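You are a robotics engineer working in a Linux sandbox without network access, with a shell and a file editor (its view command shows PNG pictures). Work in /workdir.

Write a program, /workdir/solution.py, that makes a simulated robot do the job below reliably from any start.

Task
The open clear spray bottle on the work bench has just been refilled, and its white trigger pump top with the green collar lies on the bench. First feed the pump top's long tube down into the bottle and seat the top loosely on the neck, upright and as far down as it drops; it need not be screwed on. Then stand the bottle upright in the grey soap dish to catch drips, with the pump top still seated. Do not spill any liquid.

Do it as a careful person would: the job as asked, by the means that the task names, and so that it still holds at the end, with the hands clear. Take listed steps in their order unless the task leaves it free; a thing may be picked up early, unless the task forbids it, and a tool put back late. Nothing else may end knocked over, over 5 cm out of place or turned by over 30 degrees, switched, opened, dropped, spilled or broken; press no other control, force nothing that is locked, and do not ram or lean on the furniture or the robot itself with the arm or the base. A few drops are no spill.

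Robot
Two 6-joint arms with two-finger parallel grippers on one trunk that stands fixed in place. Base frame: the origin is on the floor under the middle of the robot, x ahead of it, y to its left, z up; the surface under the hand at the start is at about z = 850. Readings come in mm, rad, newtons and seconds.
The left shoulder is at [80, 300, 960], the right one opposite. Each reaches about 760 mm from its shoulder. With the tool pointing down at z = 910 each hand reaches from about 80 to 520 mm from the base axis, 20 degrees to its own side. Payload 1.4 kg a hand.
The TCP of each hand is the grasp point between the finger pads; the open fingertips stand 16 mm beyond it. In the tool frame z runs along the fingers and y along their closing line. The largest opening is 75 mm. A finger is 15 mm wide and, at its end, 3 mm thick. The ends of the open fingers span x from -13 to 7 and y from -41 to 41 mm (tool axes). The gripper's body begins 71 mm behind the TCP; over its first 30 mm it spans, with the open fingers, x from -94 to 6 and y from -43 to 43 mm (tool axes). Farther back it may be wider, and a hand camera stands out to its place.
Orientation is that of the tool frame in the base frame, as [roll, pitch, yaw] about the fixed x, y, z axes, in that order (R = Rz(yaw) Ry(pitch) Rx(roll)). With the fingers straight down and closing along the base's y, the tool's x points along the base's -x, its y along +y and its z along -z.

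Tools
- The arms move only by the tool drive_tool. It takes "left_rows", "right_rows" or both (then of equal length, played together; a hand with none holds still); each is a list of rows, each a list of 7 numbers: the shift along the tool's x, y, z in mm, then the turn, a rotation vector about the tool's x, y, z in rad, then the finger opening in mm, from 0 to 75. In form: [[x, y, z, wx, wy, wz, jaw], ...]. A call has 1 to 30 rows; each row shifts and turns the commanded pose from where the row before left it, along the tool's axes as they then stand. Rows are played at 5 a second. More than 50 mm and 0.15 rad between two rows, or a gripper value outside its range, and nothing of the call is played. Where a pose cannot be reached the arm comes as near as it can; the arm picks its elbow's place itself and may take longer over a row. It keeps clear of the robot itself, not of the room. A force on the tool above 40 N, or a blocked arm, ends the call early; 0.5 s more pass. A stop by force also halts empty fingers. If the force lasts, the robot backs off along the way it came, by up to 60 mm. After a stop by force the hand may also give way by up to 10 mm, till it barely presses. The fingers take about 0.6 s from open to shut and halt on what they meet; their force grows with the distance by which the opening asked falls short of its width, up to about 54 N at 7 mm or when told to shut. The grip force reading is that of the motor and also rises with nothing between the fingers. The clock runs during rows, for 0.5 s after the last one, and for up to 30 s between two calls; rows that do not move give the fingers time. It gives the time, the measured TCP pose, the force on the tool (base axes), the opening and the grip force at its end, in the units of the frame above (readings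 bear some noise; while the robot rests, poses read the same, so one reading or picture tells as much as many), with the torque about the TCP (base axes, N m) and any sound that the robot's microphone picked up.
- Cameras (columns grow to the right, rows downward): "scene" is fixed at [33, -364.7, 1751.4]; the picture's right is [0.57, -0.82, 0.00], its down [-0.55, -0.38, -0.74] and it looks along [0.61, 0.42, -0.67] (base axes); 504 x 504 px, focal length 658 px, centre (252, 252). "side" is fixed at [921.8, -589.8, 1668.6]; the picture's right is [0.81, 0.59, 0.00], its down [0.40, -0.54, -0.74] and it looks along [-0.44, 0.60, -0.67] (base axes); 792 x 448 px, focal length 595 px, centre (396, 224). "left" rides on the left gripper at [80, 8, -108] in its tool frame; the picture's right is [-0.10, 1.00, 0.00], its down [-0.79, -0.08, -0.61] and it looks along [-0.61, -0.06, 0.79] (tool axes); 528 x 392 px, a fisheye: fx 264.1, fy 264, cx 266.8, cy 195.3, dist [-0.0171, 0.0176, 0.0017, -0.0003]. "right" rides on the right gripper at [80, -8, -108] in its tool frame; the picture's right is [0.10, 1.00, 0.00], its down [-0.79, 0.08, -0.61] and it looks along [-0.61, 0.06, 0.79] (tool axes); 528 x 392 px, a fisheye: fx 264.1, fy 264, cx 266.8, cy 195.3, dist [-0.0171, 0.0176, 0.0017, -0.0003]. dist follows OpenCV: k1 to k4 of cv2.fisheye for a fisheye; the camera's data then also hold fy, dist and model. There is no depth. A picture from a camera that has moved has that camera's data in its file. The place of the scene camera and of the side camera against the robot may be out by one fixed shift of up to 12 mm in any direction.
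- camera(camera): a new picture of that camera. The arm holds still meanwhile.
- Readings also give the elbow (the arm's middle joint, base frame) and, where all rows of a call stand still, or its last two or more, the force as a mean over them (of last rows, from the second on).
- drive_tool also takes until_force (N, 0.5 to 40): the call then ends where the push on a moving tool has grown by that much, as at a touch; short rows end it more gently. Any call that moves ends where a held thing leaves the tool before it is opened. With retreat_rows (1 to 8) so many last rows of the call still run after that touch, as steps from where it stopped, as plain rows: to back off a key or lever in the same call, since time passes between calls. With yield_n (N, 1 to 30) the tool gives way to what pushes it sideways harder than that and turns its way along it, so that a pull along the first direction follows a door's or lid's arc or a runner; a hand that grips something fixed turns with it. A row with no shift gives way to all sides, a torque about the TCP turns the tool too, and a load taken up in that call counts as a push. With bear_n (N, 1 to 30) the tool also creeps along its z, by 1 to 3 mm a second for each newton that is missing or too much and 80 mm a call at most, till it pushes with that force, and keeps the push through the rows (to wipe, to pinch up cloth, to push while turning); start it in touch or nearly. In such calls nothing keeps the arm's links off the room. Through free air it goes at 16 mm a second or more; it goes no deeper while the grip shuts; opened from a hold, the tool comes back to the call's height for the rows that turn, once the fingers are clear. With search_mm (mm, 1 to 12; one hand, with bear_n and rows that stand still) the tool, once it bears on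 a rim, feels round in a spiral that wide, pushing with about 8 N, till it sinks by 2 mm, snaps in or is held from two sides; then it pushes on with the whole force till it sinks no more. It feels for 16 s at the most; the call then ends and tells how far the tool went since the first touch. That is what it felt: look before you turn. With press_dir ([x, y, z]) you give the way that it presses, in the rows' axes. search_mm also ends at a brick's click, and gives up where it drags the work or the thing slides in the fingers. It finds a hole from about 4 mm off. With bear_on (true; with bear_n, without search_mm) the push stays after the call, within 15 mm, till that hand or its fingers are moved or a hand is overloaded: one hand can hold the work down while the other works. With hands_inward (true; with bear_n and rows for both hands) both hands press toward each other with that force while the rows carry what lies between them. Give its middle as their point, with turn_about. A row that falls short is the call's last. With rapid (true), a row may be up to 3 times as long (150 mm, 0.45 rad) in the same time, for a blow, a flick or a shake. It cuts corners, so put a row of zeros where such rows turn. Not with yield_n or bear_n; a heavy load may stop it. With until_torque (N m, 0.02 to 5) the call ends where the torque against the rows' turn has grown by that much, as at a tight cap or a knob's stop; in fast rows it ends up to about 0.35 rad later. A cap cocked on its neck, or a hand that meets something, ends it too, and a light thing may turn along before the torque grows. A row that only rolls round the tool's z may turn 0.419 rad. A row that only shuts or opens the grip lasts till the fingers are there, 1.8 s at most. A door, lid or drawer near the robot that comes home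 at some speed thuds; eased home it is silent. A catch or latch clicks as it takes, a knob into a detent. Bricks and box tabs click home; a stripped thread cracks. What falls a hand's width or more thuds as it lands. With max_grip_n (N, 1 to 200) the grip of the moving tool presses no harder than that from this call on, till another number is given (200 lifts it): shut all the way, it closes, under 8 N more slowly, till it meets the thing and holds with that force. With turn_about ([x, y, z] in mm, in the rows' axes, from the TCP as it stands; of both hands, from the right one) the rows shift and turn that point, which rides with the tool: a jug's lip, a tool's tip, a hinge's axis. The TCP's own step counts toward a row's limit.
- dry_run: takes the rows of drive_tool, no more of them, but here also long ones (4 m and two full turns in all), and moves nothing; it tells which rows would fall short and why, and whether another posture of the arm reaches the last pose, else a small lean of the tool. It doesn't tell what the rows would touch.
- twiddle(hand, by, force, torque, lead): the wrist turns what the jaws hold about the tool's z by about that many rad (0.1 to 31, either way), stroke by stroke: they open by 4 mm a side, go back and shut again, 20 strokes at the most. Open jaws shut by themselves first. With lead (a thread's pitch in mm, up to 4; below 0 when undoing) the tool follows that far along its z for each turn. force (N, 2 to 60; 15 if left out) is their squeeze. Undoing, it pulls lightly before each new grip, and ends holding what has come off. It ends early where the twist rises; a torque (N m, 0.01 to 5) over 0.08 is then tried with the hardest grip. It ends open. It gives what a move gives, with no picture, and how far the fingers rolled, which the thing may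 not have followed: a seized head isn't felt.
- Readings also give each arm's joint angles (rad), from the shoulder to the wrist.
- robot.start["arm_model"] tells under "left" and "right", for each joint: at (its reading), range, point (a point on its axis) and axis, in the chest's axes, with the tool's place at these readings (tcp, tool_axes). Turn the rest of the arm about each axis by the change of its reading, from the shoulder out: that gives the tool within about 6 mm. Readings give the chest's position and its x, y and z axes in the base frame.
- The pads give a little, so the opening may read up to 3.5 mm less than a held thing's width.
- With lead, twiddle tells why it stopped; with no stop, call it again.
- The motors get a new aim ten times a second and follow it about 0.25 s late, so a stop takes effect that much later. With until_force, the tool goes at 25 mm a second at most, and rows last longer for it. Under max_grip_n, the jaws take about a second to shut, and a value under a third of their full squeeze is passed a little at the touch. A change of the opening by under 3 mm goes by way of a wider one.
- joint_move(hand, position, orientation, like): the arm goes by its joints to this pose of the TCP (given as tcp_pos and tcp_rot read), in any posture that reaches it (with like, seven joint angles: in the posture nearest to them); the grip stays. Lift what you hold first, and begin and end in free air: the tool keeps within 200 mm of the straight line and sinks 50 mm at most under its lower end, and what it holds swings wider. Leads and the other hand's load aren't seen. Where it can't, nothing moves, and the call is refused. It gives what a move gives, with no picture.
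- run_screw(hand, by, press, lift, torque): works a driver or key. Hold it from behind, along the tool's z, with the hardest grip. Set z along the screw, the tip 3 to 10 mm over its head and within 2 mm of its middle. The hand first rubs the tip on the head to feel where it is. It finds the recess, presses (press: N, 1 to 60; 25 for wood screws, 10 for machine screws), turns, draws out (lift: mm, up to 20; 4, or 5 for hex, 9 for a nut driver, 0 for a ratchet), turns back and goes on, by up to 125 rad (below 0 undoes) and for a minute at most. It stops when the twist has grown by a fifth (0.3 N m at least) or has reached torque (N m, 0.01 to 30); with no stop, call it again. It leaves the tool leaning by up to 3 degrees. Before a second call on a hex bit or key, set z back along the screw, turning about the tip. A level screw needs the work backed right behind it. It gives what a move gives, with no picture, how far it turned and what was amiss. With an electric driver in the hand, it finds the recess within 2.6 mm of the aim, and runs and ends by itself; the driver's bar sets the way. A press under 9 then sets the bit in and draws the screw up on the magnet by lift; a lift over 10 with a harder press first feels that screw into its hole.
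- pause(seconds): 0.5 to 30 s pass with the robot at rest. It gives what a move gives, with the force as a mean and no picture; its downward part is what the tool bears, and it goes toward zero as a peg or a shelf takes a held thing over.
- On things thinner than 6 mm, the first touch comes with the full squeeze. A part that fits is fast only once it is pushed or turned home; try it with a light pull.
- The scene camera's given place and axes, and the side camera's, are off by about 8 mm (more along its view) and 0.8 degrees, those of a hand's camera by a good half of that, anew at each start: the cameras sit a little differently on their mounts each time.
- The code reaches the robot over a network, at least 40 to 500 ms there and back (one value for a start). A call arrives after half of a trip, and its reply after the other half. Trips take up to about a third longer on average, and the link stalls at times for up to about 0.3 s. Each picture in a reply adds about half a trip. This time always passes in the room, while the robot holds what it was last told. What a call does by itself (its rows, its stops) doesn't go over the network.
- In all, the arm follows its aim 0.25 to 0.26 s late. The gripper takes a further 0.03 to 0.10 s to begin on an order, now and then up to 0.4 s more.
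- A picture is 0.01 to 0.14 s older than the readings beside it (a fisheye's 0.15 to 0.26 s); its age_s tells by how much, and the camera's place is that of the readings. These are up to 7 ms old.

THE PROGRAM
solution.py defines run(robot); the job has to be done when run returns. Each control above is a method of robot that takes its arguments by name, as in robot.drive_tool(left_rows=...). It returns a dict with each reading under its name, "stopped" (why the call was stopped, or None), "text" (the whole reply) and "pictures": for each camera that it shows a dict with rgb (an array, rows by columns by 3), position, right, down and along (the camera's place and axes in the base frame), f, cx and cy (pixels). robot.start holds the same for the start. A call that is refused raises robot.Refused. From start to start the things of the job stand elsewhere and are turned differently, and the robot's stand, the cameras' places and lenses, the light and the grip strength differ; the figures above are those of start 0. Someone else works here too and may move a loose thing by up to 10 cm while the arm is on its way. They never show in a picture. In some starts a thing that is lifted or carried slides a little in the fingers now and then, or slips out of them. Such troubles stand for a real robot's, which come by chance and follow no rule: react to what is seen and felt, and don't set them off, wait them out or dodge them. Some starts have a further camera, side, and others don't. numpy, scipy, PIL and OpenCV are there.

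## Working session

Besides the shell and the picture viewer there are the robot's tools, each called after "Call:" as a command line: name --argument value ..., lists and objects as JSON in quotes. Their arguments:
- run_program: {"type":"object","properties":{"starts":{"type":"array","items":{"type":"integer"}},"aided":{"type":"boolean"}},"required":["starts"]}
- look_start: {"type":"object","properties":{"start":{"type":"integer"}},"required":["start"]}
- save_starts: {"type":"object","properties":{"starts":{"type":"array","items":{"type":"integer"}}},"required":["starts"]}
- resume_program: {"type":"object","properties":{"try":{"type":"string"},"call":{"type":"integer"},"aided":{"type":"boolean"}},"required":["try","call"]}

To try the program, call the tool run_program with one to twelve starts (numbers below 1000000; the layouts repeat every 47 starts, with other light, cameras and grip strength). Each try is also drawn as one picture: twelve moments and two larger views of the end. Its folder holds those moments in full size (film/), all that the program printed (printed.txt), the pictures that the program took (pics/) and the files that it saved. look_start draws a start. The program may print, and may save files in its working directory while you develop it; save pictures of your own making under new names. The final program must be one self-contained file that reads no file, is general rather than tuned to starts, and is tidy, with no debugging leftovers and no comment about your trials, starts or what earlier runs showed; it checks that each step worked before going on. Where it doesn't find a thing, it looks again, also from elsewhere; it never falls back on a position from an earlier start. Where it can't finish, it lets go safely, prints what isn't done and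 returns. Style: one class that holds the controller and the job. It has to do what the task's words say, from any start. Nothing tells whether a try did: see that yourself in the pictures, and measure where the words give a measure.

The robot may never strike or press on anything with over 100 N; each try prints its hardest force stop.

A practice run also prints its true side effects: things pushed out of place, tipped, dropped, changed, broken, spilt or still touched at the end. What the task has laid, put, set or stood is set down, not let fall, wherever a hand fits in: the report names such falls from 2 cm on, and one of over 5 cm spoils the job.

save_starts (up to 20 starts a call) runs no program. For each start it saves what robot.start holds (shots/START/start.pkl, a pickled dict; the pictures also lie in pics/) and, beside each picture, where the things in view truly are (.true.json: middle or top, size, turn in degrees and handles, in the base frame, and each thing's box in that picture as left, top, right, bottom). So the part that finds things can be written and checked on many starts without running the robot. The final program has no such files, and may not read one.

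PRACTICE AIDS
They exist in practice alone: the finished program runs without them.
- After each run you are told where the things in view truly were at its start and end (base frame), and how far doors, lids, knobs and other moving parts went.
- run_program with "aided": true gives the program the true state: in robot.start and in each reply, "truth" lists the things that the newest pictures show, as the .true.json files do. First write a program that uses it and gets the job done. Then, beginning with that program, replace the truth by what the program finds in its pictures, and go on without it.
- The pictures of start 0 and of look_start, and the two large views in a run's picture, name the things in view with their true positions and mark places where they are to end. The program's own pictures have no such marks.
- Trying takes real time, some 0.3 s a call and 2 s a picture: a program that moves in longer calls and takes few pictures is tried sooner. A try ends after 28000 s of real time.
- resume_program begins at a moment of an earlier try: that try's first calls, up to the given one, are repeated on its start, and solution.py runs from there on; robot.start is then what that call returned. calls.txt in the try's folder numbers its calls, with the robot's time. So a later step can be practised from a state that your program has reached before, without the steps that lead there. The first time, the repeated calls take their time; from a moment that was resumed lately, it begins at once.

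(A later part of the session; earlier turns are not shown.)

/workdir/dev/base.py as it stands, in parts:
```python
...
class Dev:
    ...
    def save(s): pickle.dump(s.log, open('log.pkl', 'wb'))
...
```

Call:
run_program --starts '[7533,7592,7640,7688,7736,7784,7833,7881,7929,7977,8025,8073]'

```text
start 7533: the program ran to its end; ended at 248 s after 174 calls; force stops 0; side effects: none; picture: runs/047_start7533/film.png
truly, at the start (base frame, mm): spray head middle [482.0, -155.0, 883.0], turned -91.0 degrees; spray bottle middle [613.0, -195.0, 969.0], turned 153.0 degrees; soap dish middle [582.0, 97.0, 862.0], turned 173.0 degrees; spray nozzle middle [481.0, -282.0, 859.0], turned to 90.0 degrees (shut 0.0, open 90.0); trigger middle [481.0, -248.0, 868.0], turned to -0.0 degrees (shut 0.0, open 19.0); left bench drawer middle [571.0, 307.0, 712.0], slid to 0.0 (shut 0.0, open 340.0); scouring sponge middle [700.0, 350.0, 865.0]; middle bench drawer middle [571.0, -220.0, 712.0], slid to 0.0 (shut 0.0, open 340.0)
truly, at the end (base frame, mm): spray head middle [584.0, 101.0, 1013.0], turned 35.0 degrees; spray bottle middle [584.0, 101.0, 978.0], turned 175.0 degrees; soap dish middle [582.0, 97.0, 862.0], turned 173.0 degrees; trigger middle [611.0, 120.0, 1102.0], turned to -0.0 degrees (shut 0.0, open 19.0); spray nozzle middle [623.0, 128.0, 1134.0], turned to 90.0 degrees (shut 0.0, open 90.0)
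truly, parts that move: spray nozzle turns from 0 (shut) to 90 (open) degrees: 90 at the start, 90 to 90 on the way, 90 at the end; trigger turns from 0 (shut) to 19 (open) degrees: -0 at the start, -0 to -0 on the way, -0 at the end; left bench drawer slides from 0 (shut) to 340 (open) mm: 0 at the start, 0 to 0 on the way, 0 at the end; middle bench drawer slides from 0 (shut) to 340 (open) mm: 0 at the start, 0 to 0 on the way, 0 at the end; utility room light switch turns from -7 (shut) to 7 (open) degrees: 7 at the start, 7 to 7 on the way, 7 at the end; bathroom light switch turns from -7 (shut) to 7 (open) degrees: 7 at the start, 7 to 7 on the way, 7 at the end
Done: the bottle stands in the dish with its top seated.

start 7592: the program ran to its end; ended at 289 s after 196 calls; force stops 0; side effects: none; picture: runs/047_start7592/film.png
truly, at the start (base frame, mm): spray head middle [549.0, -205.0, 883.0], turned -91.0 degrees; spray bottle middle [667.0, -117.0, 969.0], turned 93.0 degrees; soap dish middle [682.0, 119.0, 862.0], turned 155.0 degrees; trigger middle [548.0, -298.0, 868.0], turned to -0.0 degrees (shut 0.0, open 19.0); spray nozzle middle [548.0, -332.0, 859.0], turned to 90.0 degrees (shut 0.0, open 90.0); left bench drawer middle [571.0, 307.0, 712.0], slid to 0.0 (shut 0.0, open 340.0); middle bench drawer middle [571.0, -220.0, 712.0], slid to 0.0 (shut 0.0, open 340.0); scouring sponge middle [700.0, 350.0, 865.0]
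truly, at the end (base frame, mm): spray head middle [683.0, 120.0, 1013.0], turned 71.0 degrees; spray bottle middle [682.0, 120.0, 978.0], turned 152.0 degrees; soap dish middle [682.0, 119.0, 862.0], turned 155.0 degrees; utility room light switch middle [113.0, 583.0, 1203.0], turned to 7.0 degrees (shut -7.0, open 7.0); bathroom light switch middle [86.0, 583.0, 1203.0], turned to 7.0 degrees (shut -7.0, open 7.0); spray nozzle middle [698.0, 165.0, 1134.0], turned to 90.0 degrees (shut 0.0, open 90.0); trigger middle [693.0, 152.0, 1102.0], turned to -0.0 degrees (shut 0.0, open 19.0)
truly, parts that move: trigger turns from 0 (shut) to 19 (open) degrees: -0 at the start, -0 to -0 on the way, -0 at the end; spray nozzle turns from 0 (shut) to 90 (open) degrees: 90 at the start, 90 to 90 on the way, 90 at the end; left bench drawer slides from 0 (shut) to 340 (open) mm: 0 at the start, 0 to 0 on the way, 0 at the end; middle bench drawer slides from 0 (shut) to 340 (open) mm: 0 at the start, 0 to 0 on the way, 0 at the end; utility room light switch turns from -7 (shut) to 7 (open) degrees: 7 at the start, 7 to 7 on the way, 7 at the end; bathroom light switch turns from -7 (shut) to 7 (open) degrees: 7 at the start, 7 to 7 on the way, 7 at the end; soap dispenser pump slides from 0 (shut) to 13 (open) mm: -0 at the start, -0 to -0 on the way, -0 at the end
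Done: the bottle stands in the dish with its top seated.

start 7640: the program ran to its end; ended at 273 s after 186 calls; force stops 0; side effects: none; picture: runs/047_start7640/film.png
truly, at the start (base frame, mm): spray head middle [478.0, -155.0, 883.0], turned -91.0 degrees; spray bottle middle [597.0, -120.0, 969.0], turned 156.0 degrees; soap dish middle [607.0, 95.0, 862.0], turned -76.0 degrees; spray nozzle middle [477.0, -282.0, 859.0], turned to 90.0 degrees (shut 0.0, open 90.0); trigger middle [477.0, -248.0, 868.0], turned to -0.0 degrees (shut 0.0, open 19.0); left bench drawer middle [571.0, 307.0, 712.0], slid to 0.0 (shut 0.0, open 340.0); scouring sponge middle [700.0, 350.0, 865.0]; middle bench drawer middle [571.0, -220.0, 712.0], slid to 0.0 (shut 0.0, open 340.0); measuring jug middle [719.0, -470.0, 922.0], turned -120.0 degrees
truly, at the end (base frame, mm): spray head middle [605.0, 89.0, 1013.0], turned -39.0 degrees; spray bottle middle [605.0, 90.0, 978.0], turned 97.0 degrees; soap dish middle [607.0, 95.0, 862.0], turned -76.0 degrees; utility room light switch middle [113.0, 583.0, 1203.0], turned to 7.0 degrees (shut -7.0, open 7.0); bathroom light switch middle [86.0, 583.0, 1203.0], turned to 7.0 degrees (shut -7.0, open 7.0); trigger middle [631.0, 68.0, 1102.0], turned to -0.0 degrees (shut 0.0, open 19.0); spray nozzle middle [642.0, 59.0, 1134.0], turned to 90.0 degrees (shut 0.0, open 90.0)
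truly, parts that move: spray nozzle turns from 0 (shut) to 90 (open) degrees: 90 at the start, 90 to 90 on the way, 90 at the end; trigger turns from 0 (shut) to 19 (open) degrees: -0 at the start, -0 to -0 on the way, -0 at the end; left bench drawer slides from 0 (shut) to 340 (open) mm: 0 at the start, 0 to 0 on the way, 0 at the end; middle bench drawer slides from 0 (shut) to 340 (open) mm: 0 at the start, 0 to 0 on the way, 0 at the end; utility room light switch turns from -7 (shut) to 7 (open) degrees: 7 at the start, 7 to 7 on the way, 7 at the end; bathroom light switch turns from -7 (shut) to 7 (open) degrees: 7 at the start, 7 to 7 on the way, 7 at the end
Done: the bottle stands in the dish with its top seated.

start 7688: the program ran to its end; ended at 449 s after 350 calls; force stops 0; side effects: none; picture: runs/047_start7688/film.png
truly, at the start (base frame, mm): spray head middle [511.0, -15.0, 877.0], turned -26.0 degrees; spray bottle middle [532.0, -254.0, 969.0], turned 29.0 degrees; soap dish middle [595.0, 87.0, 862.0], turned 103.0 degrees; left bench drawer middle [571.0, 257.0, 712.0], slid to 0.0 (shut 0.0, open 340.0); spray nozzle middle [500.0, -143.0, 859.0], turned to 90.0 degrees (shut 0.0, open 90.0); trigger middle [501.0, -108.0, 864.0], turned to -0.0 degrees (shut 0.0, open 19.0); scouring sponge middle [700.0, 300.0, 865.0]; middle bench drawer middle [571.0, -270.0, 712.0], slid to 0.0 (shut 0.0, open 340.0)
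truly, at the end (base frame, mm): spray head middle [600.0, 89.0, 1013.0], turned 111.0 degrees; spray bottle middle [600.0, 88.0, 978.0], turned 101.0 degrees; soap dish middle [595.0, 87.0, 862.0], turned 103.0 degrees; utility room light switch middle [113.0, 533.0, 1203.0], turned to 7.0 degrees (shut -7.0, open 7.0); bathroom light switch middle [86.0, 533.0, 1203.0], turned to 7.0 degrees (shut -7.0, open 7.0); spray nozzle middle [583.0, 133.0, 1134.0], turned to 90.0 degrees (shut 0.0, open 90.0); trigger middle [588.0, 120.0, 1102.0], turned to -0.0 degrees (shut 0.0, open 19.0)
truly, parts that move: left bench drawer slides from 0 (shut) to 340 (open) mm: 0 at the start, 0 to 0 on the way, 0 at the end; spray nozzle turns from 0 (shut) to 90 (open) degrees: 90 at the start, 90 to 90 on the way, 90 at the end; trigger turns from 0 (shut) to 19 (open) degrees: -0 at the start, -0 to -0 on the way, -0 at the end; middle bench drawer slides from 0 (shut) to 340 (open) mm: 0 at the start, 0 to 0 on the way, 0 at the end; utility room light switch turns from -7 (shut) to 7 (open) degrees: 7 at the start, 7 to 7 on the way, 7 at the end; bathroom light switch turns from -7 (shut) to 7 (open) degrees: 7 at the start, 7 to 7 on the way, 7 at the end
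Done: the bottle stands in the dish with its top seated.

start 7736: the program ran to its end; ended at 331 s after 240 calls; force stops 0; side effects: none; picture: runs/047_start7736/film.png
truly, at the start (base frame, mm): spray head middle [471.0, -55.0, 883.0], turned -91.0 degrees; spray bottle middle [694.0, 3.0, 969.0], turned 140.0 degrees; soap dish middle [574.0, 189.0, 862.0], turned 55.0 degrees; spray nozzle middle [470.0, -182.0, 859.0], turned to 90.0 degrees (shut 0.0, open 90.0); trigger middle [470.0, -148.0, 868.0], turned to -0.0 degrees (shut 0.0, open 19.0); left bench drawer middle [621.0, 407.0, 712.0], slid to 0.0 (shut 0.0, open 340.0); measuring jug middle [713.0, -370.0, 922.0], turned -120.0 degrees; middle bench drawer middle [621.0, -120.0, 712.0], slid to 0.0 (shut 0.0, open 340.0); scouring sponge middle [750.0, 450.0, 865.0]; bottle brush middle [597.0, -700.0, 882.0], turned -88.0 degrees; right bench drawer middle [621.0, -647.0, 712.0], slid to 0.0 (shut 0.0, open 340.0)
truly, at the end (base frame, mm): spray head middle [574.0, 186.0, 1013.0], turned -61.0 degrees; spray bottle middle [574.0, 187.0, 978.0], turned 54.0 degrees; soap dish middle [574.0, 189.0, 862.0], turned 55.0 degrees; trigger middle [591.0, 157.0, 1102.0], turned to -0.0 degrees (shut 0.0, open 19.0); spray nozzle middle [598.0, 145.0, 1134.0], turned to 90.0 degrees (shut 0.0, open 90.0); utility room light switch middle [163.0, 683.0, 1203.0], turned to 7.0 degrees (shut -7.0, open 7.0); bathroom light switch middle [136.0, 683.0, 1203.0], turned to 7.0 degrees (shut -7.0, open 7.0); measuring jug middle [713.0, -370.0, 922.0], turned -120.0 degrees
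truly, parts that move: spray nozzle turns from 0 (shut) to 90 (open) degrees: 90 at the start, 90 to 90 on the way, 90 at the end; trigger turns from 0 (shut) to 19 (open) degrees: -0 at the start, -0 to -0 on the way, -0 at the end; left bench drawer slides from 0 (shut) to 340 (open) mm: 0 at the start, 0 to 0 on the way, 0 at the end; middle bench drawer slides from 0 (shut) to 340 (open) mm: 0 at the start, 0 to 0 on the way, 0 at the end; right bench drawer slides from 0 (shut) to 340 (open) mm: 0 at the start, 0 to 0 on the way, 0 at the end; utility room light switch turns from -7 (shut) to 7 (open) degrees: 7 at the start, 7 to 7 on the way, 7 at the end; bathroom light switch turns from -7 (shut) to 7 (open) degrees: 7 at the start, 7 to 7 on the way, 7 at the end
Done: the bottle stands in the dish with its top seated.

start 7784: the program ran to its end; ended at 241 s after 183 calls; force stops 0; side effects: none; picture: runs/047_start7784/film.png
truly, at the start (base frame, mm): spray head middle [482.0, -105.0, 883.0], turned -91.0 degrees; spray bottle middle [659.0, -97.0, 969.0], turned -129.0 degrees; soap dish middle [768.0, 160.0, 862.0], turned 42.0 degrees; spray nozzle middle [481.0, -232.0, 859.0], turned to 90.0 degrees (shut 0.0, open 90.0); trigger middle [481.0, -198.0, 868.0], turned to -0.0 degrees (shut 0.0, open 19.0); left bench drawer middle [671.0, 357.0, 712.0], slid to 0.0 (shut 0.0, open 340.0); measuring jug middle [723.0, -420.0, 922.0], turned -120.0 degrees; middle bench drawer middle [671.0, -170.0, 712.0], slid to 0.0 (shut 0.0, open 340.0); scouring sponge middle [800.0, 400.0, 865.0]
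truly, at the end (base frame, mm): spray head middle [763.0, 158.0, 1013.0], turned 4.0 degrees; spray bottle middle [763.0, 158.0, 978.0], turned -136.0 degrees; soap dish middle [768.0, 160.0, 862.0], turned 42.0 degrees; utility room light switch middle [214.0, 633.0, 1203.0], turned to 7.0 degrees (shut -7.0, open 7.0); bathroom light switch middle [187.0, 633.0, 1203.0], turned to 7.0 degrees (shut -7.0, open 7.0)
truly, parts that move: spray nozzle turns from 0 (shut) to 90 (open) degrees: 90 at the start, 90 to 90 on the way, 90 at the end; trigger turns from 0 (shut) to 19 (open) degrees: -0 at the start, -0 to -0 on the way, -0 at the end; left bench drawer slides from 0 (shut) to 340 (open) mm: 0 at the start, 0 to 0 on the way, 0 at the end; middle bench drawer slides from 0 (shut) to 340 (open) mm: 0 at the start, 0 to 0 on the way, 0 at the end; utility room light switch turns from -7 (shut) to 7 (open) degrees: 7 at the start, 7 to 7 on the way, 7 at the end; bathroom light switch turns from -7 (shut) to 7 (open) degrees: 7 at the start, 7 to 7 on the way, 7 at the end; soap dispenser pump slides from 0 (shut) to 13 (open) mm: -0 at the start, -0 to -0 on the way, -0 at the end
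Done: the bottle stands in the dish with its top seated.

start 7833: the program ran to its end; ended at 308 s after 226 calls; force stops 0; side effects: none; picture: runs/047_start7833/film.png
truly, at the start (base frame, mm): spray head middle [499.0, -115.0, 883.0], turned -91.0 degrees; spray bottle middle [746.0, -58.0, 969.0], turned 168.0 degrees; soap dish middle [643.0, 204.0, 862.0], turned -4.0 degrees; spray nozzle middle [498.0, -242.0, 859.0], turned to 90.0 degrees (shut 0.0, open 90.0); left bench drawer middle [521.0, 307.0, 712.0], slid to 0.0 (shut 0.0, open 340.0); trigger middle [498.0, -208.0, 868.0], turned to -0.0 degrees (shut 0.0, open 19.0); scouring sponge middle [650.0, 350.0, 865.0]; middle bench drawer middle [521.0, -220.0, 712.0], slid to 0.0 (shut 0.0, open 340.0); bar of soap middle [810.0, 310.0, 865.0], turned -75.0 degrees; nail brush middle [810.0, 450.0, 867.0], turned -70.0 degrees
truly, at the end (base frame, mm): spray head middle [650.0, 203.0, 1013.0], turned 34.0 degrees; spray bottle middle [650.0, 203.0, 978.0], turned 175.0 degrees; soap dish middle [643.0, 204.0, 862.0], turned -4.0 degrees; utility room light switch middle [63.0, 583.0, 1203.0], turned to 7.0 degrees (shut -7.0, open 7.0); bathroom light switch middle [36.0, 583.0, 1203.0], turned to 7.0 degrees (shut -7.0, open 7.0); trigger middle [678.0, 221.0, 1102.0], turned to -0.0 degrees (shut 0.0, open 19.0); spray nozzle middle [690.0, 229.0, 1134.0], turned to 90.0 degrees (shut 0.0, open 90.0); scouring sponge middle [650.0, 350.0, 865.0]
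truly, parts that move: spray nozzle turns from 0 (shut) to 90 (open) degrees: 90 at the start, 90 to 90 on the way, 90 at the end; left bench drawer slides from 0 (shut) to 340 (open) mm: 0 at the start, 0 to 0 on the way, 0 at the end; trigger turns from 0 (shut) to 19 (open) degrees: -0 at the start, -0 to -0 on the way, -0 at the end; middle bench drawer slides from 0 (shut) to 340 (open) mm: 0 at the start, 0 to 0 on the way, 0 at the end; utility room light switch turns from -7 (shut) to 7 (open) degrees: 7 at the start, 7 to 7 on the way, 7 at the end; bathroom light switch turns from -7 (shut) to 7 (open) degrees: 7 at the start, 7 to 7 on the way, 7 at the end; soap dispenser pump slides from 0 (shut) to 13 (open) mm: -0 at the start, -0 to -0 on the way, -0 at the end
Done: the bottle stands in the dish with its top seated.

start 7881: the program ran to its end; ended at 375 s after 237 calls; force stops 0; side effects: none; picture: runs/047_start7881/film.png
truly, at the start (base frame, mm): spray head middle [462.0, -55.0, 883.0], turned -91.0 degrees; spray bottle middle [701.0, -36.0, 969.0], turned 11.0 degrees; soap dish middle [723.0, 104.0, 862.0], turned 50.0 degrees; spray nozzle middle [461.0, -182.0, 859.0], turned to 90.0 degrees (shut 0.0, open 90.0); trigger middle [461.0, -148.0, 868.0], turned to -0.0 degrees (shut 0.0, open 19.0); left bench drawer middle [621.0, 407.0, 712.0], slid to 0.0 (shut 0.0, open 340.0); measuring jug middle [703.0, -370.0, 922.0], turned -120.0 degrees; middle bench drawer middle [621.0, -120.0, 712.0], slid to 0.0 (shut 0.0, open 340.0); scouring sponge middle [750.0, 450.0, 865.0]; bottle brush middle [588.0, -700.0, 882.0], turned -88.0 degrees; right bench drawer middle [621.0, -647.0, 712.0], slid to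 0.0 (shut 0.0, open 340.0)
truly, at the end (base frame, mm): spray head middle [726.0, 102.0, 1013.0], turned -7.0 degrees; spray bottle middle [725.0, 102.0, 978.0], turned 54.0 degrees; soap dish middle [723.0, 104.0, 862.0], turned 50.0 degrees; measuring jug middle [703.0, -370.0, 922.0], turned -120.0 degrees
truly, parts that move: spray nozzle turns from 0 (shut) to 90 (open) degrees: 90 at the start, 90 to 90 on the way, 90 at the end; trigger turns from 0 (shut) to 19 (open) degrees: -0 at the start, -0 to -0 on the way, -0 at the end; left bench drawer slides from 0 (shut) to 340 (open) mm: 0 at the start, 0 to 0 on the way, 0 at the end; middle bench drawer slides from 0 (shut) to 340 (open) mm: 0 at the start, 0 to 0 on the way, 0 at the end; right bench drawer slides from 0 (shut) to 340 (open) mm: 0 at the start, 0 to 0 on the way, 0 at the end; utility room light switch turns from -7 (shut) to 7 (open) degrees: 7 at the start, 7 to 7 on the way, 7 at the end; bathroom light switch turns from -7 (shut) to 7 (open) degrees: 7 at the start, 7 to 7 on the way, 7 at the end
Done: the bottle stands in the dish with its top seated.

start 7929: the program ran to its end; ended at 451 s after 274 calls; force stops 0; side effects: none; picture: runs/047_start7929/film.png
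truly, at the start (base frame, mm): spray head middle [499.0, -124.0, 883.0], turned -91.0 degrees; spray bottle middle [703.0, -180.0, 969.0], turned -14.0 degrees; soap dish middle [642.0, 192.0, 862.0], turned -9.0 degrees; spray nozzle middle [498.0, -251.0, 859.0], turned to 90.0 degrees (shut 0.0, open 90.0); trigger middle [498.0, -217.0, 868.0], turned to -0.0 degrees (shut 0.0, open 19.0); left bench drawer middle [521.0, 257.0, 712.0], slid to 0.0 (shut 0.0, open 340.0); scouring sponge middle [650.0, 300.0, 865.0]; middle bench drawer middle [521.0, -270.0, 712.0], slid to 0.0 (shut 0.0, open 340.0); bar of soap middle [810.0, 260.0, 865.0], turned -75.0 degrees; nail brush middle [810.0, 400.0, 867.0], turned -70.0 degrees
truly, at the end (base frame, mm): spray head middle [639.0, 184.0, 1013.0], turned 8.0 degrees; spray bottle middle [638.0, 184.0, 978.0], turned -12.0 degrees; soap dish middle [642.0, 192.0, 862.0], turned -9.0 degrees; utility room light switch middle [63.0, 533.0, 1203.0], turned to 7.0 degrees (shut -7.0, open 7.0); trigger middle [671.0, 189.0, 1102.0], turned to -0.0 degrees (shut 0.0, open 19.0); spray nozzle middle [686.0, 191.0, 1134.0], turned to 90.0 degrees (shut 0.0, open 90.0); scouring sponge middle [650.0, 300.0, 865.0]
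truly, parts that move: spray nozzle turns from 0 (shut) to 90 (open) degrees: 90 at the start, 90 to 90 on the way, 90 at the end; trigger turns from 0 (shut) to 19 (open) degrees: -0 at the start, -0 to -0 on the way, -0 at the end; left bench drawer slides from 0 (shut) to 340 (open) mm: 0 at the start, 0 to 0 on the way, 0 at the end; middle bench drawer slides from 0 (shut) to 340 (open) mm: 0 at the start, 0 to 0 on the way, 0 at the end; utility room light switch turns from -7 (shut) to 7 (open) degrees: 7 at the start, 7 to 7 on the way, 7 at the end; bathroom light switch turns from -7 (shut) to 7 (open) degrees: 7 at the start, 7 to 7 on the way, 7 at the end; shower gel bottle flip lid turns from 0 (shut) to 150 (open) degrees: -0 at the start, -0 to -0 on the way, -0 at the end; junior shampoo bottle flip lid turns from 0 (shut) to 150 (open) degrees: -0 at the start, -0 to -0 on the way, -0 at the end
advance: the bottle is not seen where it was
Done: the bottle stands in the dish with its top seated.

start 7977: the program ran to its end; ended at 243 s after 177 calls; force stops 0; side effects: none; picture: runs/047_start7977/film.png
truly, at the start (base frame, mm): spray head middle [458.0, -55.0, 883.0], turned -91.0 degrees; spray bottle middle [546.0, -99.0, 969.0], turned -47.0 degrees; soap dish middle [713.0, 55.0, 862.0], turned 112.0 degrees; spray nozzle middle [457.0, -182.0, 859.0], turned to 90.0 degrees (shut 0.0, open 90.0); trigger middle [457.0, -148.0, 868.0], turned to -0.0 degrees (shut 0.0, open 19.0); left bench drawer middle [521.0, 407.0, 712.0], slid to 0.0 (shut 0.0, open 340.0); middle bench drawer middle [521.0, -120.0, 712.0], slid to 0.0 (shut 0.0, open 340.0); scouring sponge middle [650.0, 450.0, 865.0]; measuring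 jug middle [699.0, -370.0, 922.0], turned -120.0 degrees; right bench drawer middle [521.0, -647.0, 712.0], slid to 0.0 (shut 0.0, open 340.0); bottle brush middle [584.0, -700.0, 882.0], turned -88.0 degrees; bar of soap middle [810.0, 410.0, 865.0], turned -75.0 degrees
truly, at the end (base frame, mm): spray head middle [716.0, 56.0, 1013.0], turned 6.0 degrees; spray bottle middle [715.0, 56.0, 978.0], turned -65.0 degrees; soap dish middle [713.0, 55.0, 862.0], turned 112.0 degrees; scouring sponge middle [650.0, 450.0, 865.0]; utility room light switch middle [63.0, 683.0, 1203.0], turned to 7.0 degrees (shut -7.0, open 7.0); measuring jug middle [699.0, -370.0, 922.0], turned -120.0 degrees; bathroom light switch middle [36.0, 683.0, 1203.0], turned to 7.0 degrees (shut -7.0, open 7.0)
truly, parts that move: spray nozzle turns from 0 (shut) to 90 (open) degrees: 90 at the start, 90 to 90 on the way, 90 at the end; trigger turns from 0 (shut) to 19 (open) degrees: -0 at the start, -0 to -0 on the way, -0 at the end; left bench drawer slides from 0 (shut) to 340 (open) mm: 0 at the start, 0 to 0 on the way, 0 at the end; middle bench drawer slides from 0 (shut) to 340 (open) mm: 0 at the start, 0 to 0 on the way, 0 at the end; right bench drawer slides from 0 (shut) to 340 (open) mm: 0 at the start, 0 to 0 on the way, 0 at the end; utility room light switch turns from -7 (shut) to 7 (open) degrees: 7 at the start, 7 to 7 on the way, 7 at the end; bathroom light switch turns from -7 (shut) to 7 (open) degrees: 7 at the start, 7 to 7 on the way, 7 at the end
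Done: the bottle stands in the dish with its top seated.

start 8025: the program ran to its end; ended at 371 s after 243 calls; force stops 0; side effects: none; picture: runs/047_start8025/film.png
truly, at the start (base frame, mm): spray head middle [449.0, -57.0, 883.0], turned -91.0 degrees; spray bottle middle [679.0, -86.0, 969.0], turned -13.0 degrees; soap dish middle [648.0, 169.0, 862.0], turned -1.0 degrees; spray nozzle middle [448.0, -184.0, 859.0], turned to 90.0 degrees (shut 0.0, open 90.0); trigger middle [448.0, -150.0, 868.0], turned to -0.0 degrees (shut 0.0, open 19.0); left bench drawer middle [471.0, 307.0, 712.0], slid to 0.0 (shut 0.0, open 340.0); middle bench drawer middle [471.0, -220.0, 712.0], slid to 0.0 (shut 0.0, open 340.0); scouring sponge middle [600.0, 350.0, 865.0]; measuring jug middle [690.0, -373.0, 922.0], turned -120.0 degrees; bar of soap middle [760.0, 310.0, 865.0], turned -75.0 degrees; nail brush middle [760.0, 450.0, 867.0], turned -70.0 degrees; bottle brush middle [575.0, -702.0, 882.0], turned -88.0 degrees; oil vial middle [820.0, -150.0, 879.0], turned -90.0 degrees; vial cap middle [820.0, -150.0, 904.0], turned -90.0 degrees
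truly, at the end (base frame, mm): spray head middle [647.0, 171.0, 1013.0], turned -46.0 degrees; spray bottle middle [647.0, 171.0, 978.0], turned 2.0 degrees; soap dish middle [648.0, 169.0, 862.0], turned -1.0 degrees; scouring sponge middle [600.0, 350.0, 865.0]; trigger middle [670.0, 147.0, 1102.0], turned to -0.0 degrees (shut 0.0, open 19.0); spray nozzle middle [680.0, 137.0, 1134.0], turned to 90.0 degrees (shut 0.0, open 90.0); measuring jug middle [690.0, -373.0, 922.0], turned -120.0 degrees; left bench drawer middle [471.0, 307.0, 712.0], slid to 0.0 (shut 0.0, open 340.0)
truly, parts that move: spray nozzle turns from 0 (shut) to 90 (open) degrees: 90 at the start, 90 to 90 on the way, 90 at the end; trigger turns from 0 (shut) to 19 (open) degrees: -0 at the start, -0 to -0 on the way, -0 at the end; left bench drawer slides from 0 (shut) to 340 (open) mm: 0 at the start, 0 to 0 on the way, 0 at the end; middle bench drawer slides from 0 (shut) to 340 (open) mm: 0 at the start, 0 to 0 on the way, 0 at the end; utility room light switch turns from -7 (shut) to 7 (open) degrees: 7 at the start, 7 to 7 on the way, 7 at the end; bathroom light switch turns from -7 (shut) to 7 (open) degrees: 7 at the start, 7 to 7 on the way, 7 at the end; junior shampoo bottle flip lid turns from 0 (shut) to 150 (open) degrees: -0 at the start, -0 to -0 on the way, -0 at the end; shower gel bottle flip lid turns from 0 (shut) to 150 (open) degrees: -0 at the start, -0 to -0 on the way, -0 at the end
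advance: the bottle has slid down in the fingers
Done: the bottle stands in the dish with its top seated.

start 8073: the program ran to its end; ended at 340 s after 247 calls; force stops 0; side effects: none; picture: runs/047_start8073/film.png
truly, at the start (base frame, mm): spray head middle [499.0, -103.0, 883.0], turned -91.0 degrees; spray bottle middle [572.0, -137.0, 969.0], turned 64.0 degrees; soap dish middle [700.0, 113.0, 862.0], turned 85.0 degrees; spray nozzle middle [498.0, -230.0, 859.0], turned to 90.0 degrees (shut 0.0, open 90.0); trigger middle [498.0, -196.0, 868.0], turned to -0.0 degrees (shut 0.0, open 19.0); middle bench drawer middle [521.0, -270.0, 712.0], slid to 0.0 (shut 0.0, open 340.0); left bench drawer middle [521.0, 257.0, 712.0], slid to 0.0 (shut 0.0, open 340.0); scouring sponge middle [650.0, 300.0, 865.0]; measuring jug middle [740.0, -419.0, 922.0], turned -120.0 degrees; bar of soap middle [810.0, 260.0, 865.0], turned -75.0 degrees; nail brush middle [810.0, 400.0, 867.0], turned -70.0 degrees
truly, at the end (base frame, mm): spray head middle [707.0, 114.0, 1013.0], turned 110.0 degrees; spray bottle middle [707.0, 114.0, 978.0], turned 88.0 degrees; soap dish middle [700.0, 113.0, 862.0], turned 85.0 degrees; utility room light switch middle [63.0, 533.0, 1203.0], turned to 7.0 degrees (shut -7.0, open 7.0); bathroom light switch middle [36.0, 533.0, 1203.0], turned to 7.0 degrees (shut -7.0, open 7.0); spray nozzle middle [691.0, 159.0, 1134.0], turned to 90.0 degrees (shut 0.0, open 90.0); scouring sponge middle [650.0, 300.0, 865.0]; trigger middle [696.0, 145.0, 1102.0], turned to -0.0 degrees (shut 0.0, open 19.0)
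truly, parts that move: spray nozzle turns from 0 (shut) to 90 (open) degrees: 90 at the start, 90 to 90 on the way, 90 at the end; trigger turns from 0 (shut) to 19 (open) degrees: -0 at the start, -0 to -0 on the way, -0 at the end; middle bench drawer slides from 0 (shut) to 340 (open) mm: 0 at the start, 0 to 0 on the way, 0 at the end; left bench drawer slides from 0 (shut) to 340 (open) mm: 0 at the start, 0 to 0 on the way, 0 at the end; utility room light switch turns from -7 (shut) to 7 (open) degrees: 7 at the start, 7 to 7 on the way, 7 at the end; bathroom light switch turns from -7 (shut) to 7 (open) degrees: 7 at the start, 7 to 7 on the way, 7 at the end; soap dispenser pump slides from 0 (shut) to 13 (open) mm: -0 at the start, -0 to -0 on the way, -0 at the end
Done: the bottle stands in the dish with its top seated.
```

```bash
cd /workdir/runs; python - <<'E'
import glob
from PIL import Image, ImageDraw
D=sorted(glob.glob('047_*')); out=Image.new('RGB',(1600,1200))
for i,d in enumerate(D):
    im=Image.open(sorted(glob.glob(d+'/film/11_*'))[0]).convert('RGB'); im.thumbnail((400,400)); ImageDraw.Draw(im).text((4,4),d,fill=(255,0,0)); out.paste(im,(400*(i%4),400*(i//4)))
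out.save('/tmp/ends.png')
out=Image.new('RGB',(1280,1200))
for i,d in enumerate(['047_start7929','047_start8025']): out.paste(Image.open(d+'/film.png').crop((0,0,1280,600)),(0,600*i))
out.save('/tmp/two.png')
E
cmp ../solution.py 047_start7533/solution.py && echo same; grep -nE "open\(|pickle|truth|dbg|import " ../solution.py
```

```text
same
7:from collections import namedtuple
8:from functools import cache
10:import cv2
11:import numpy as np
12:from numpy.linalg import inv, norm
13:from scipy import ndimage
14:from scipy.spatial import KDTree
15:from scipy.spatial.distance import cdist
16:from scipy.spatial.transform import Rotation
```

View /tmp/ends.png

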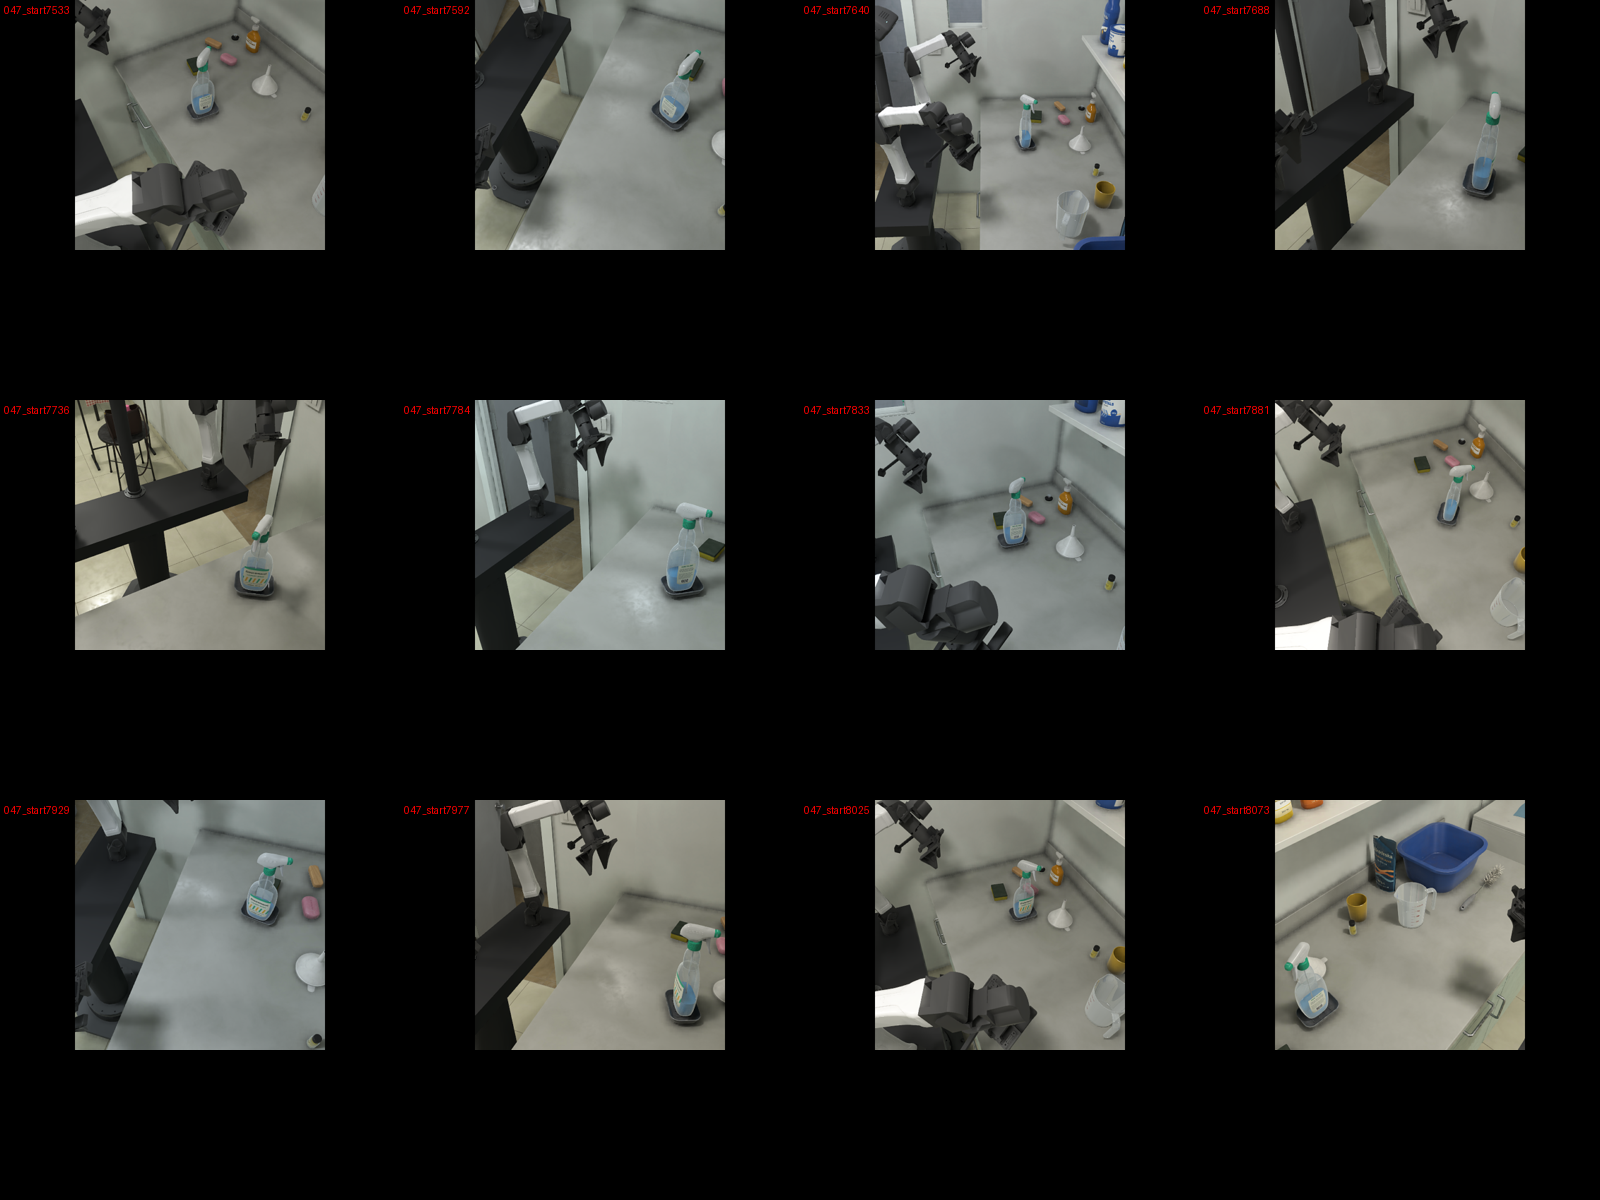

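View /tmp/two.png

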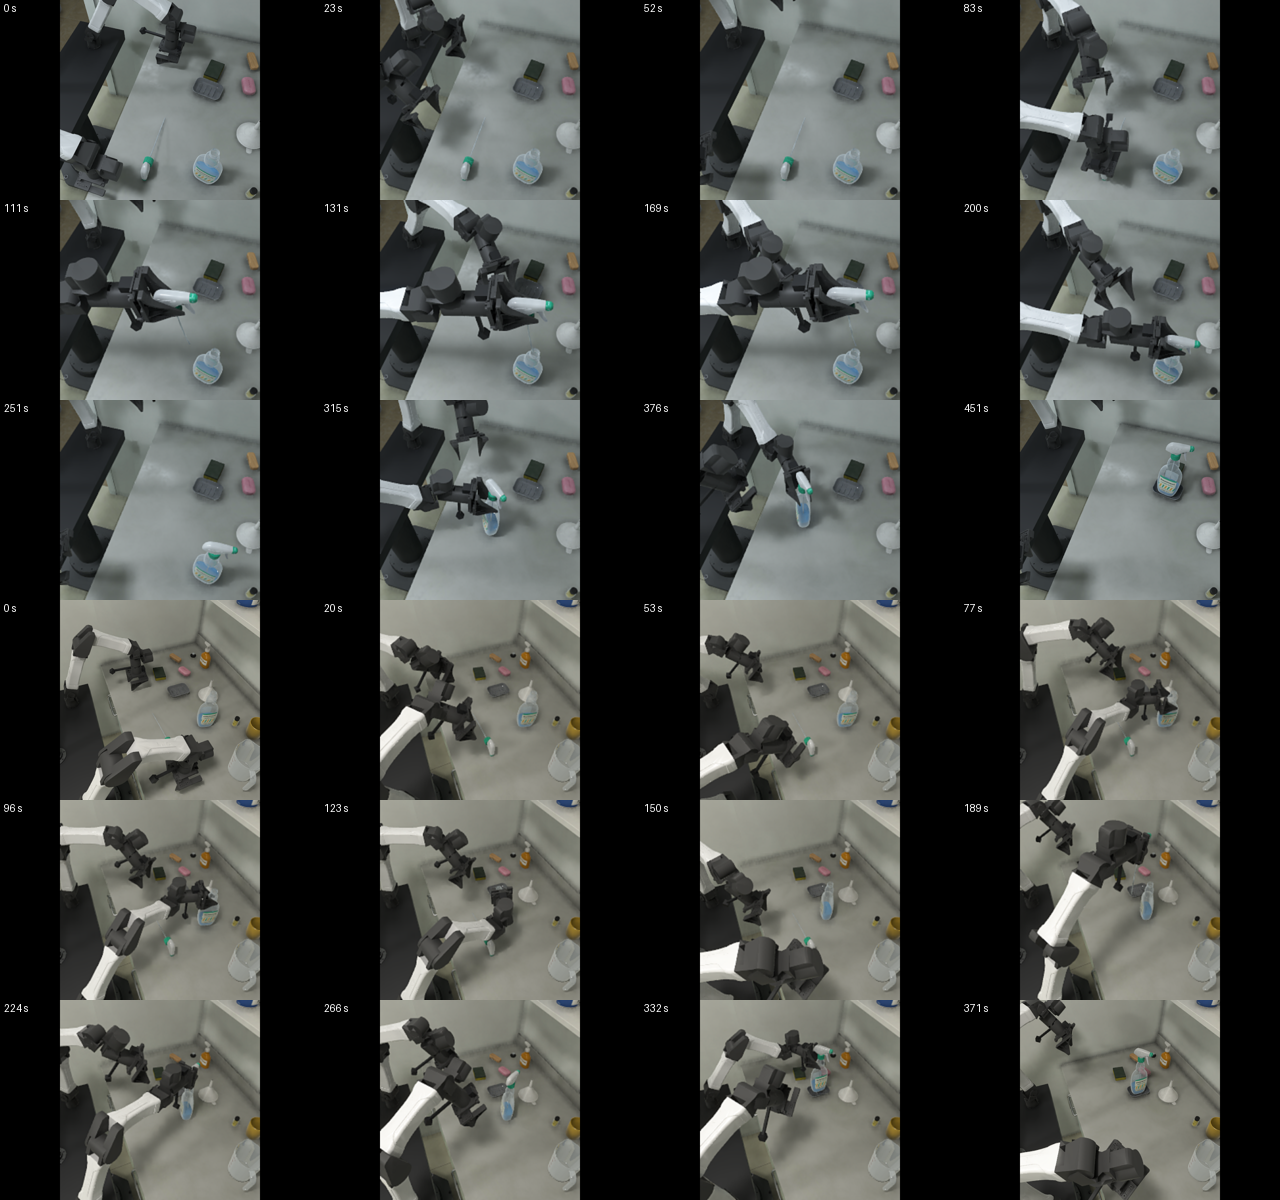

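Call:
run_program --starts '[9404,9462,9524,9585]'

```text
start 9404: the simulator could not run this start; take another

start 9462: the simulator could not run this start; take another

start 9524: the simulator could not run this start; take another

start 9585: the simulator could not run this start; take another
```

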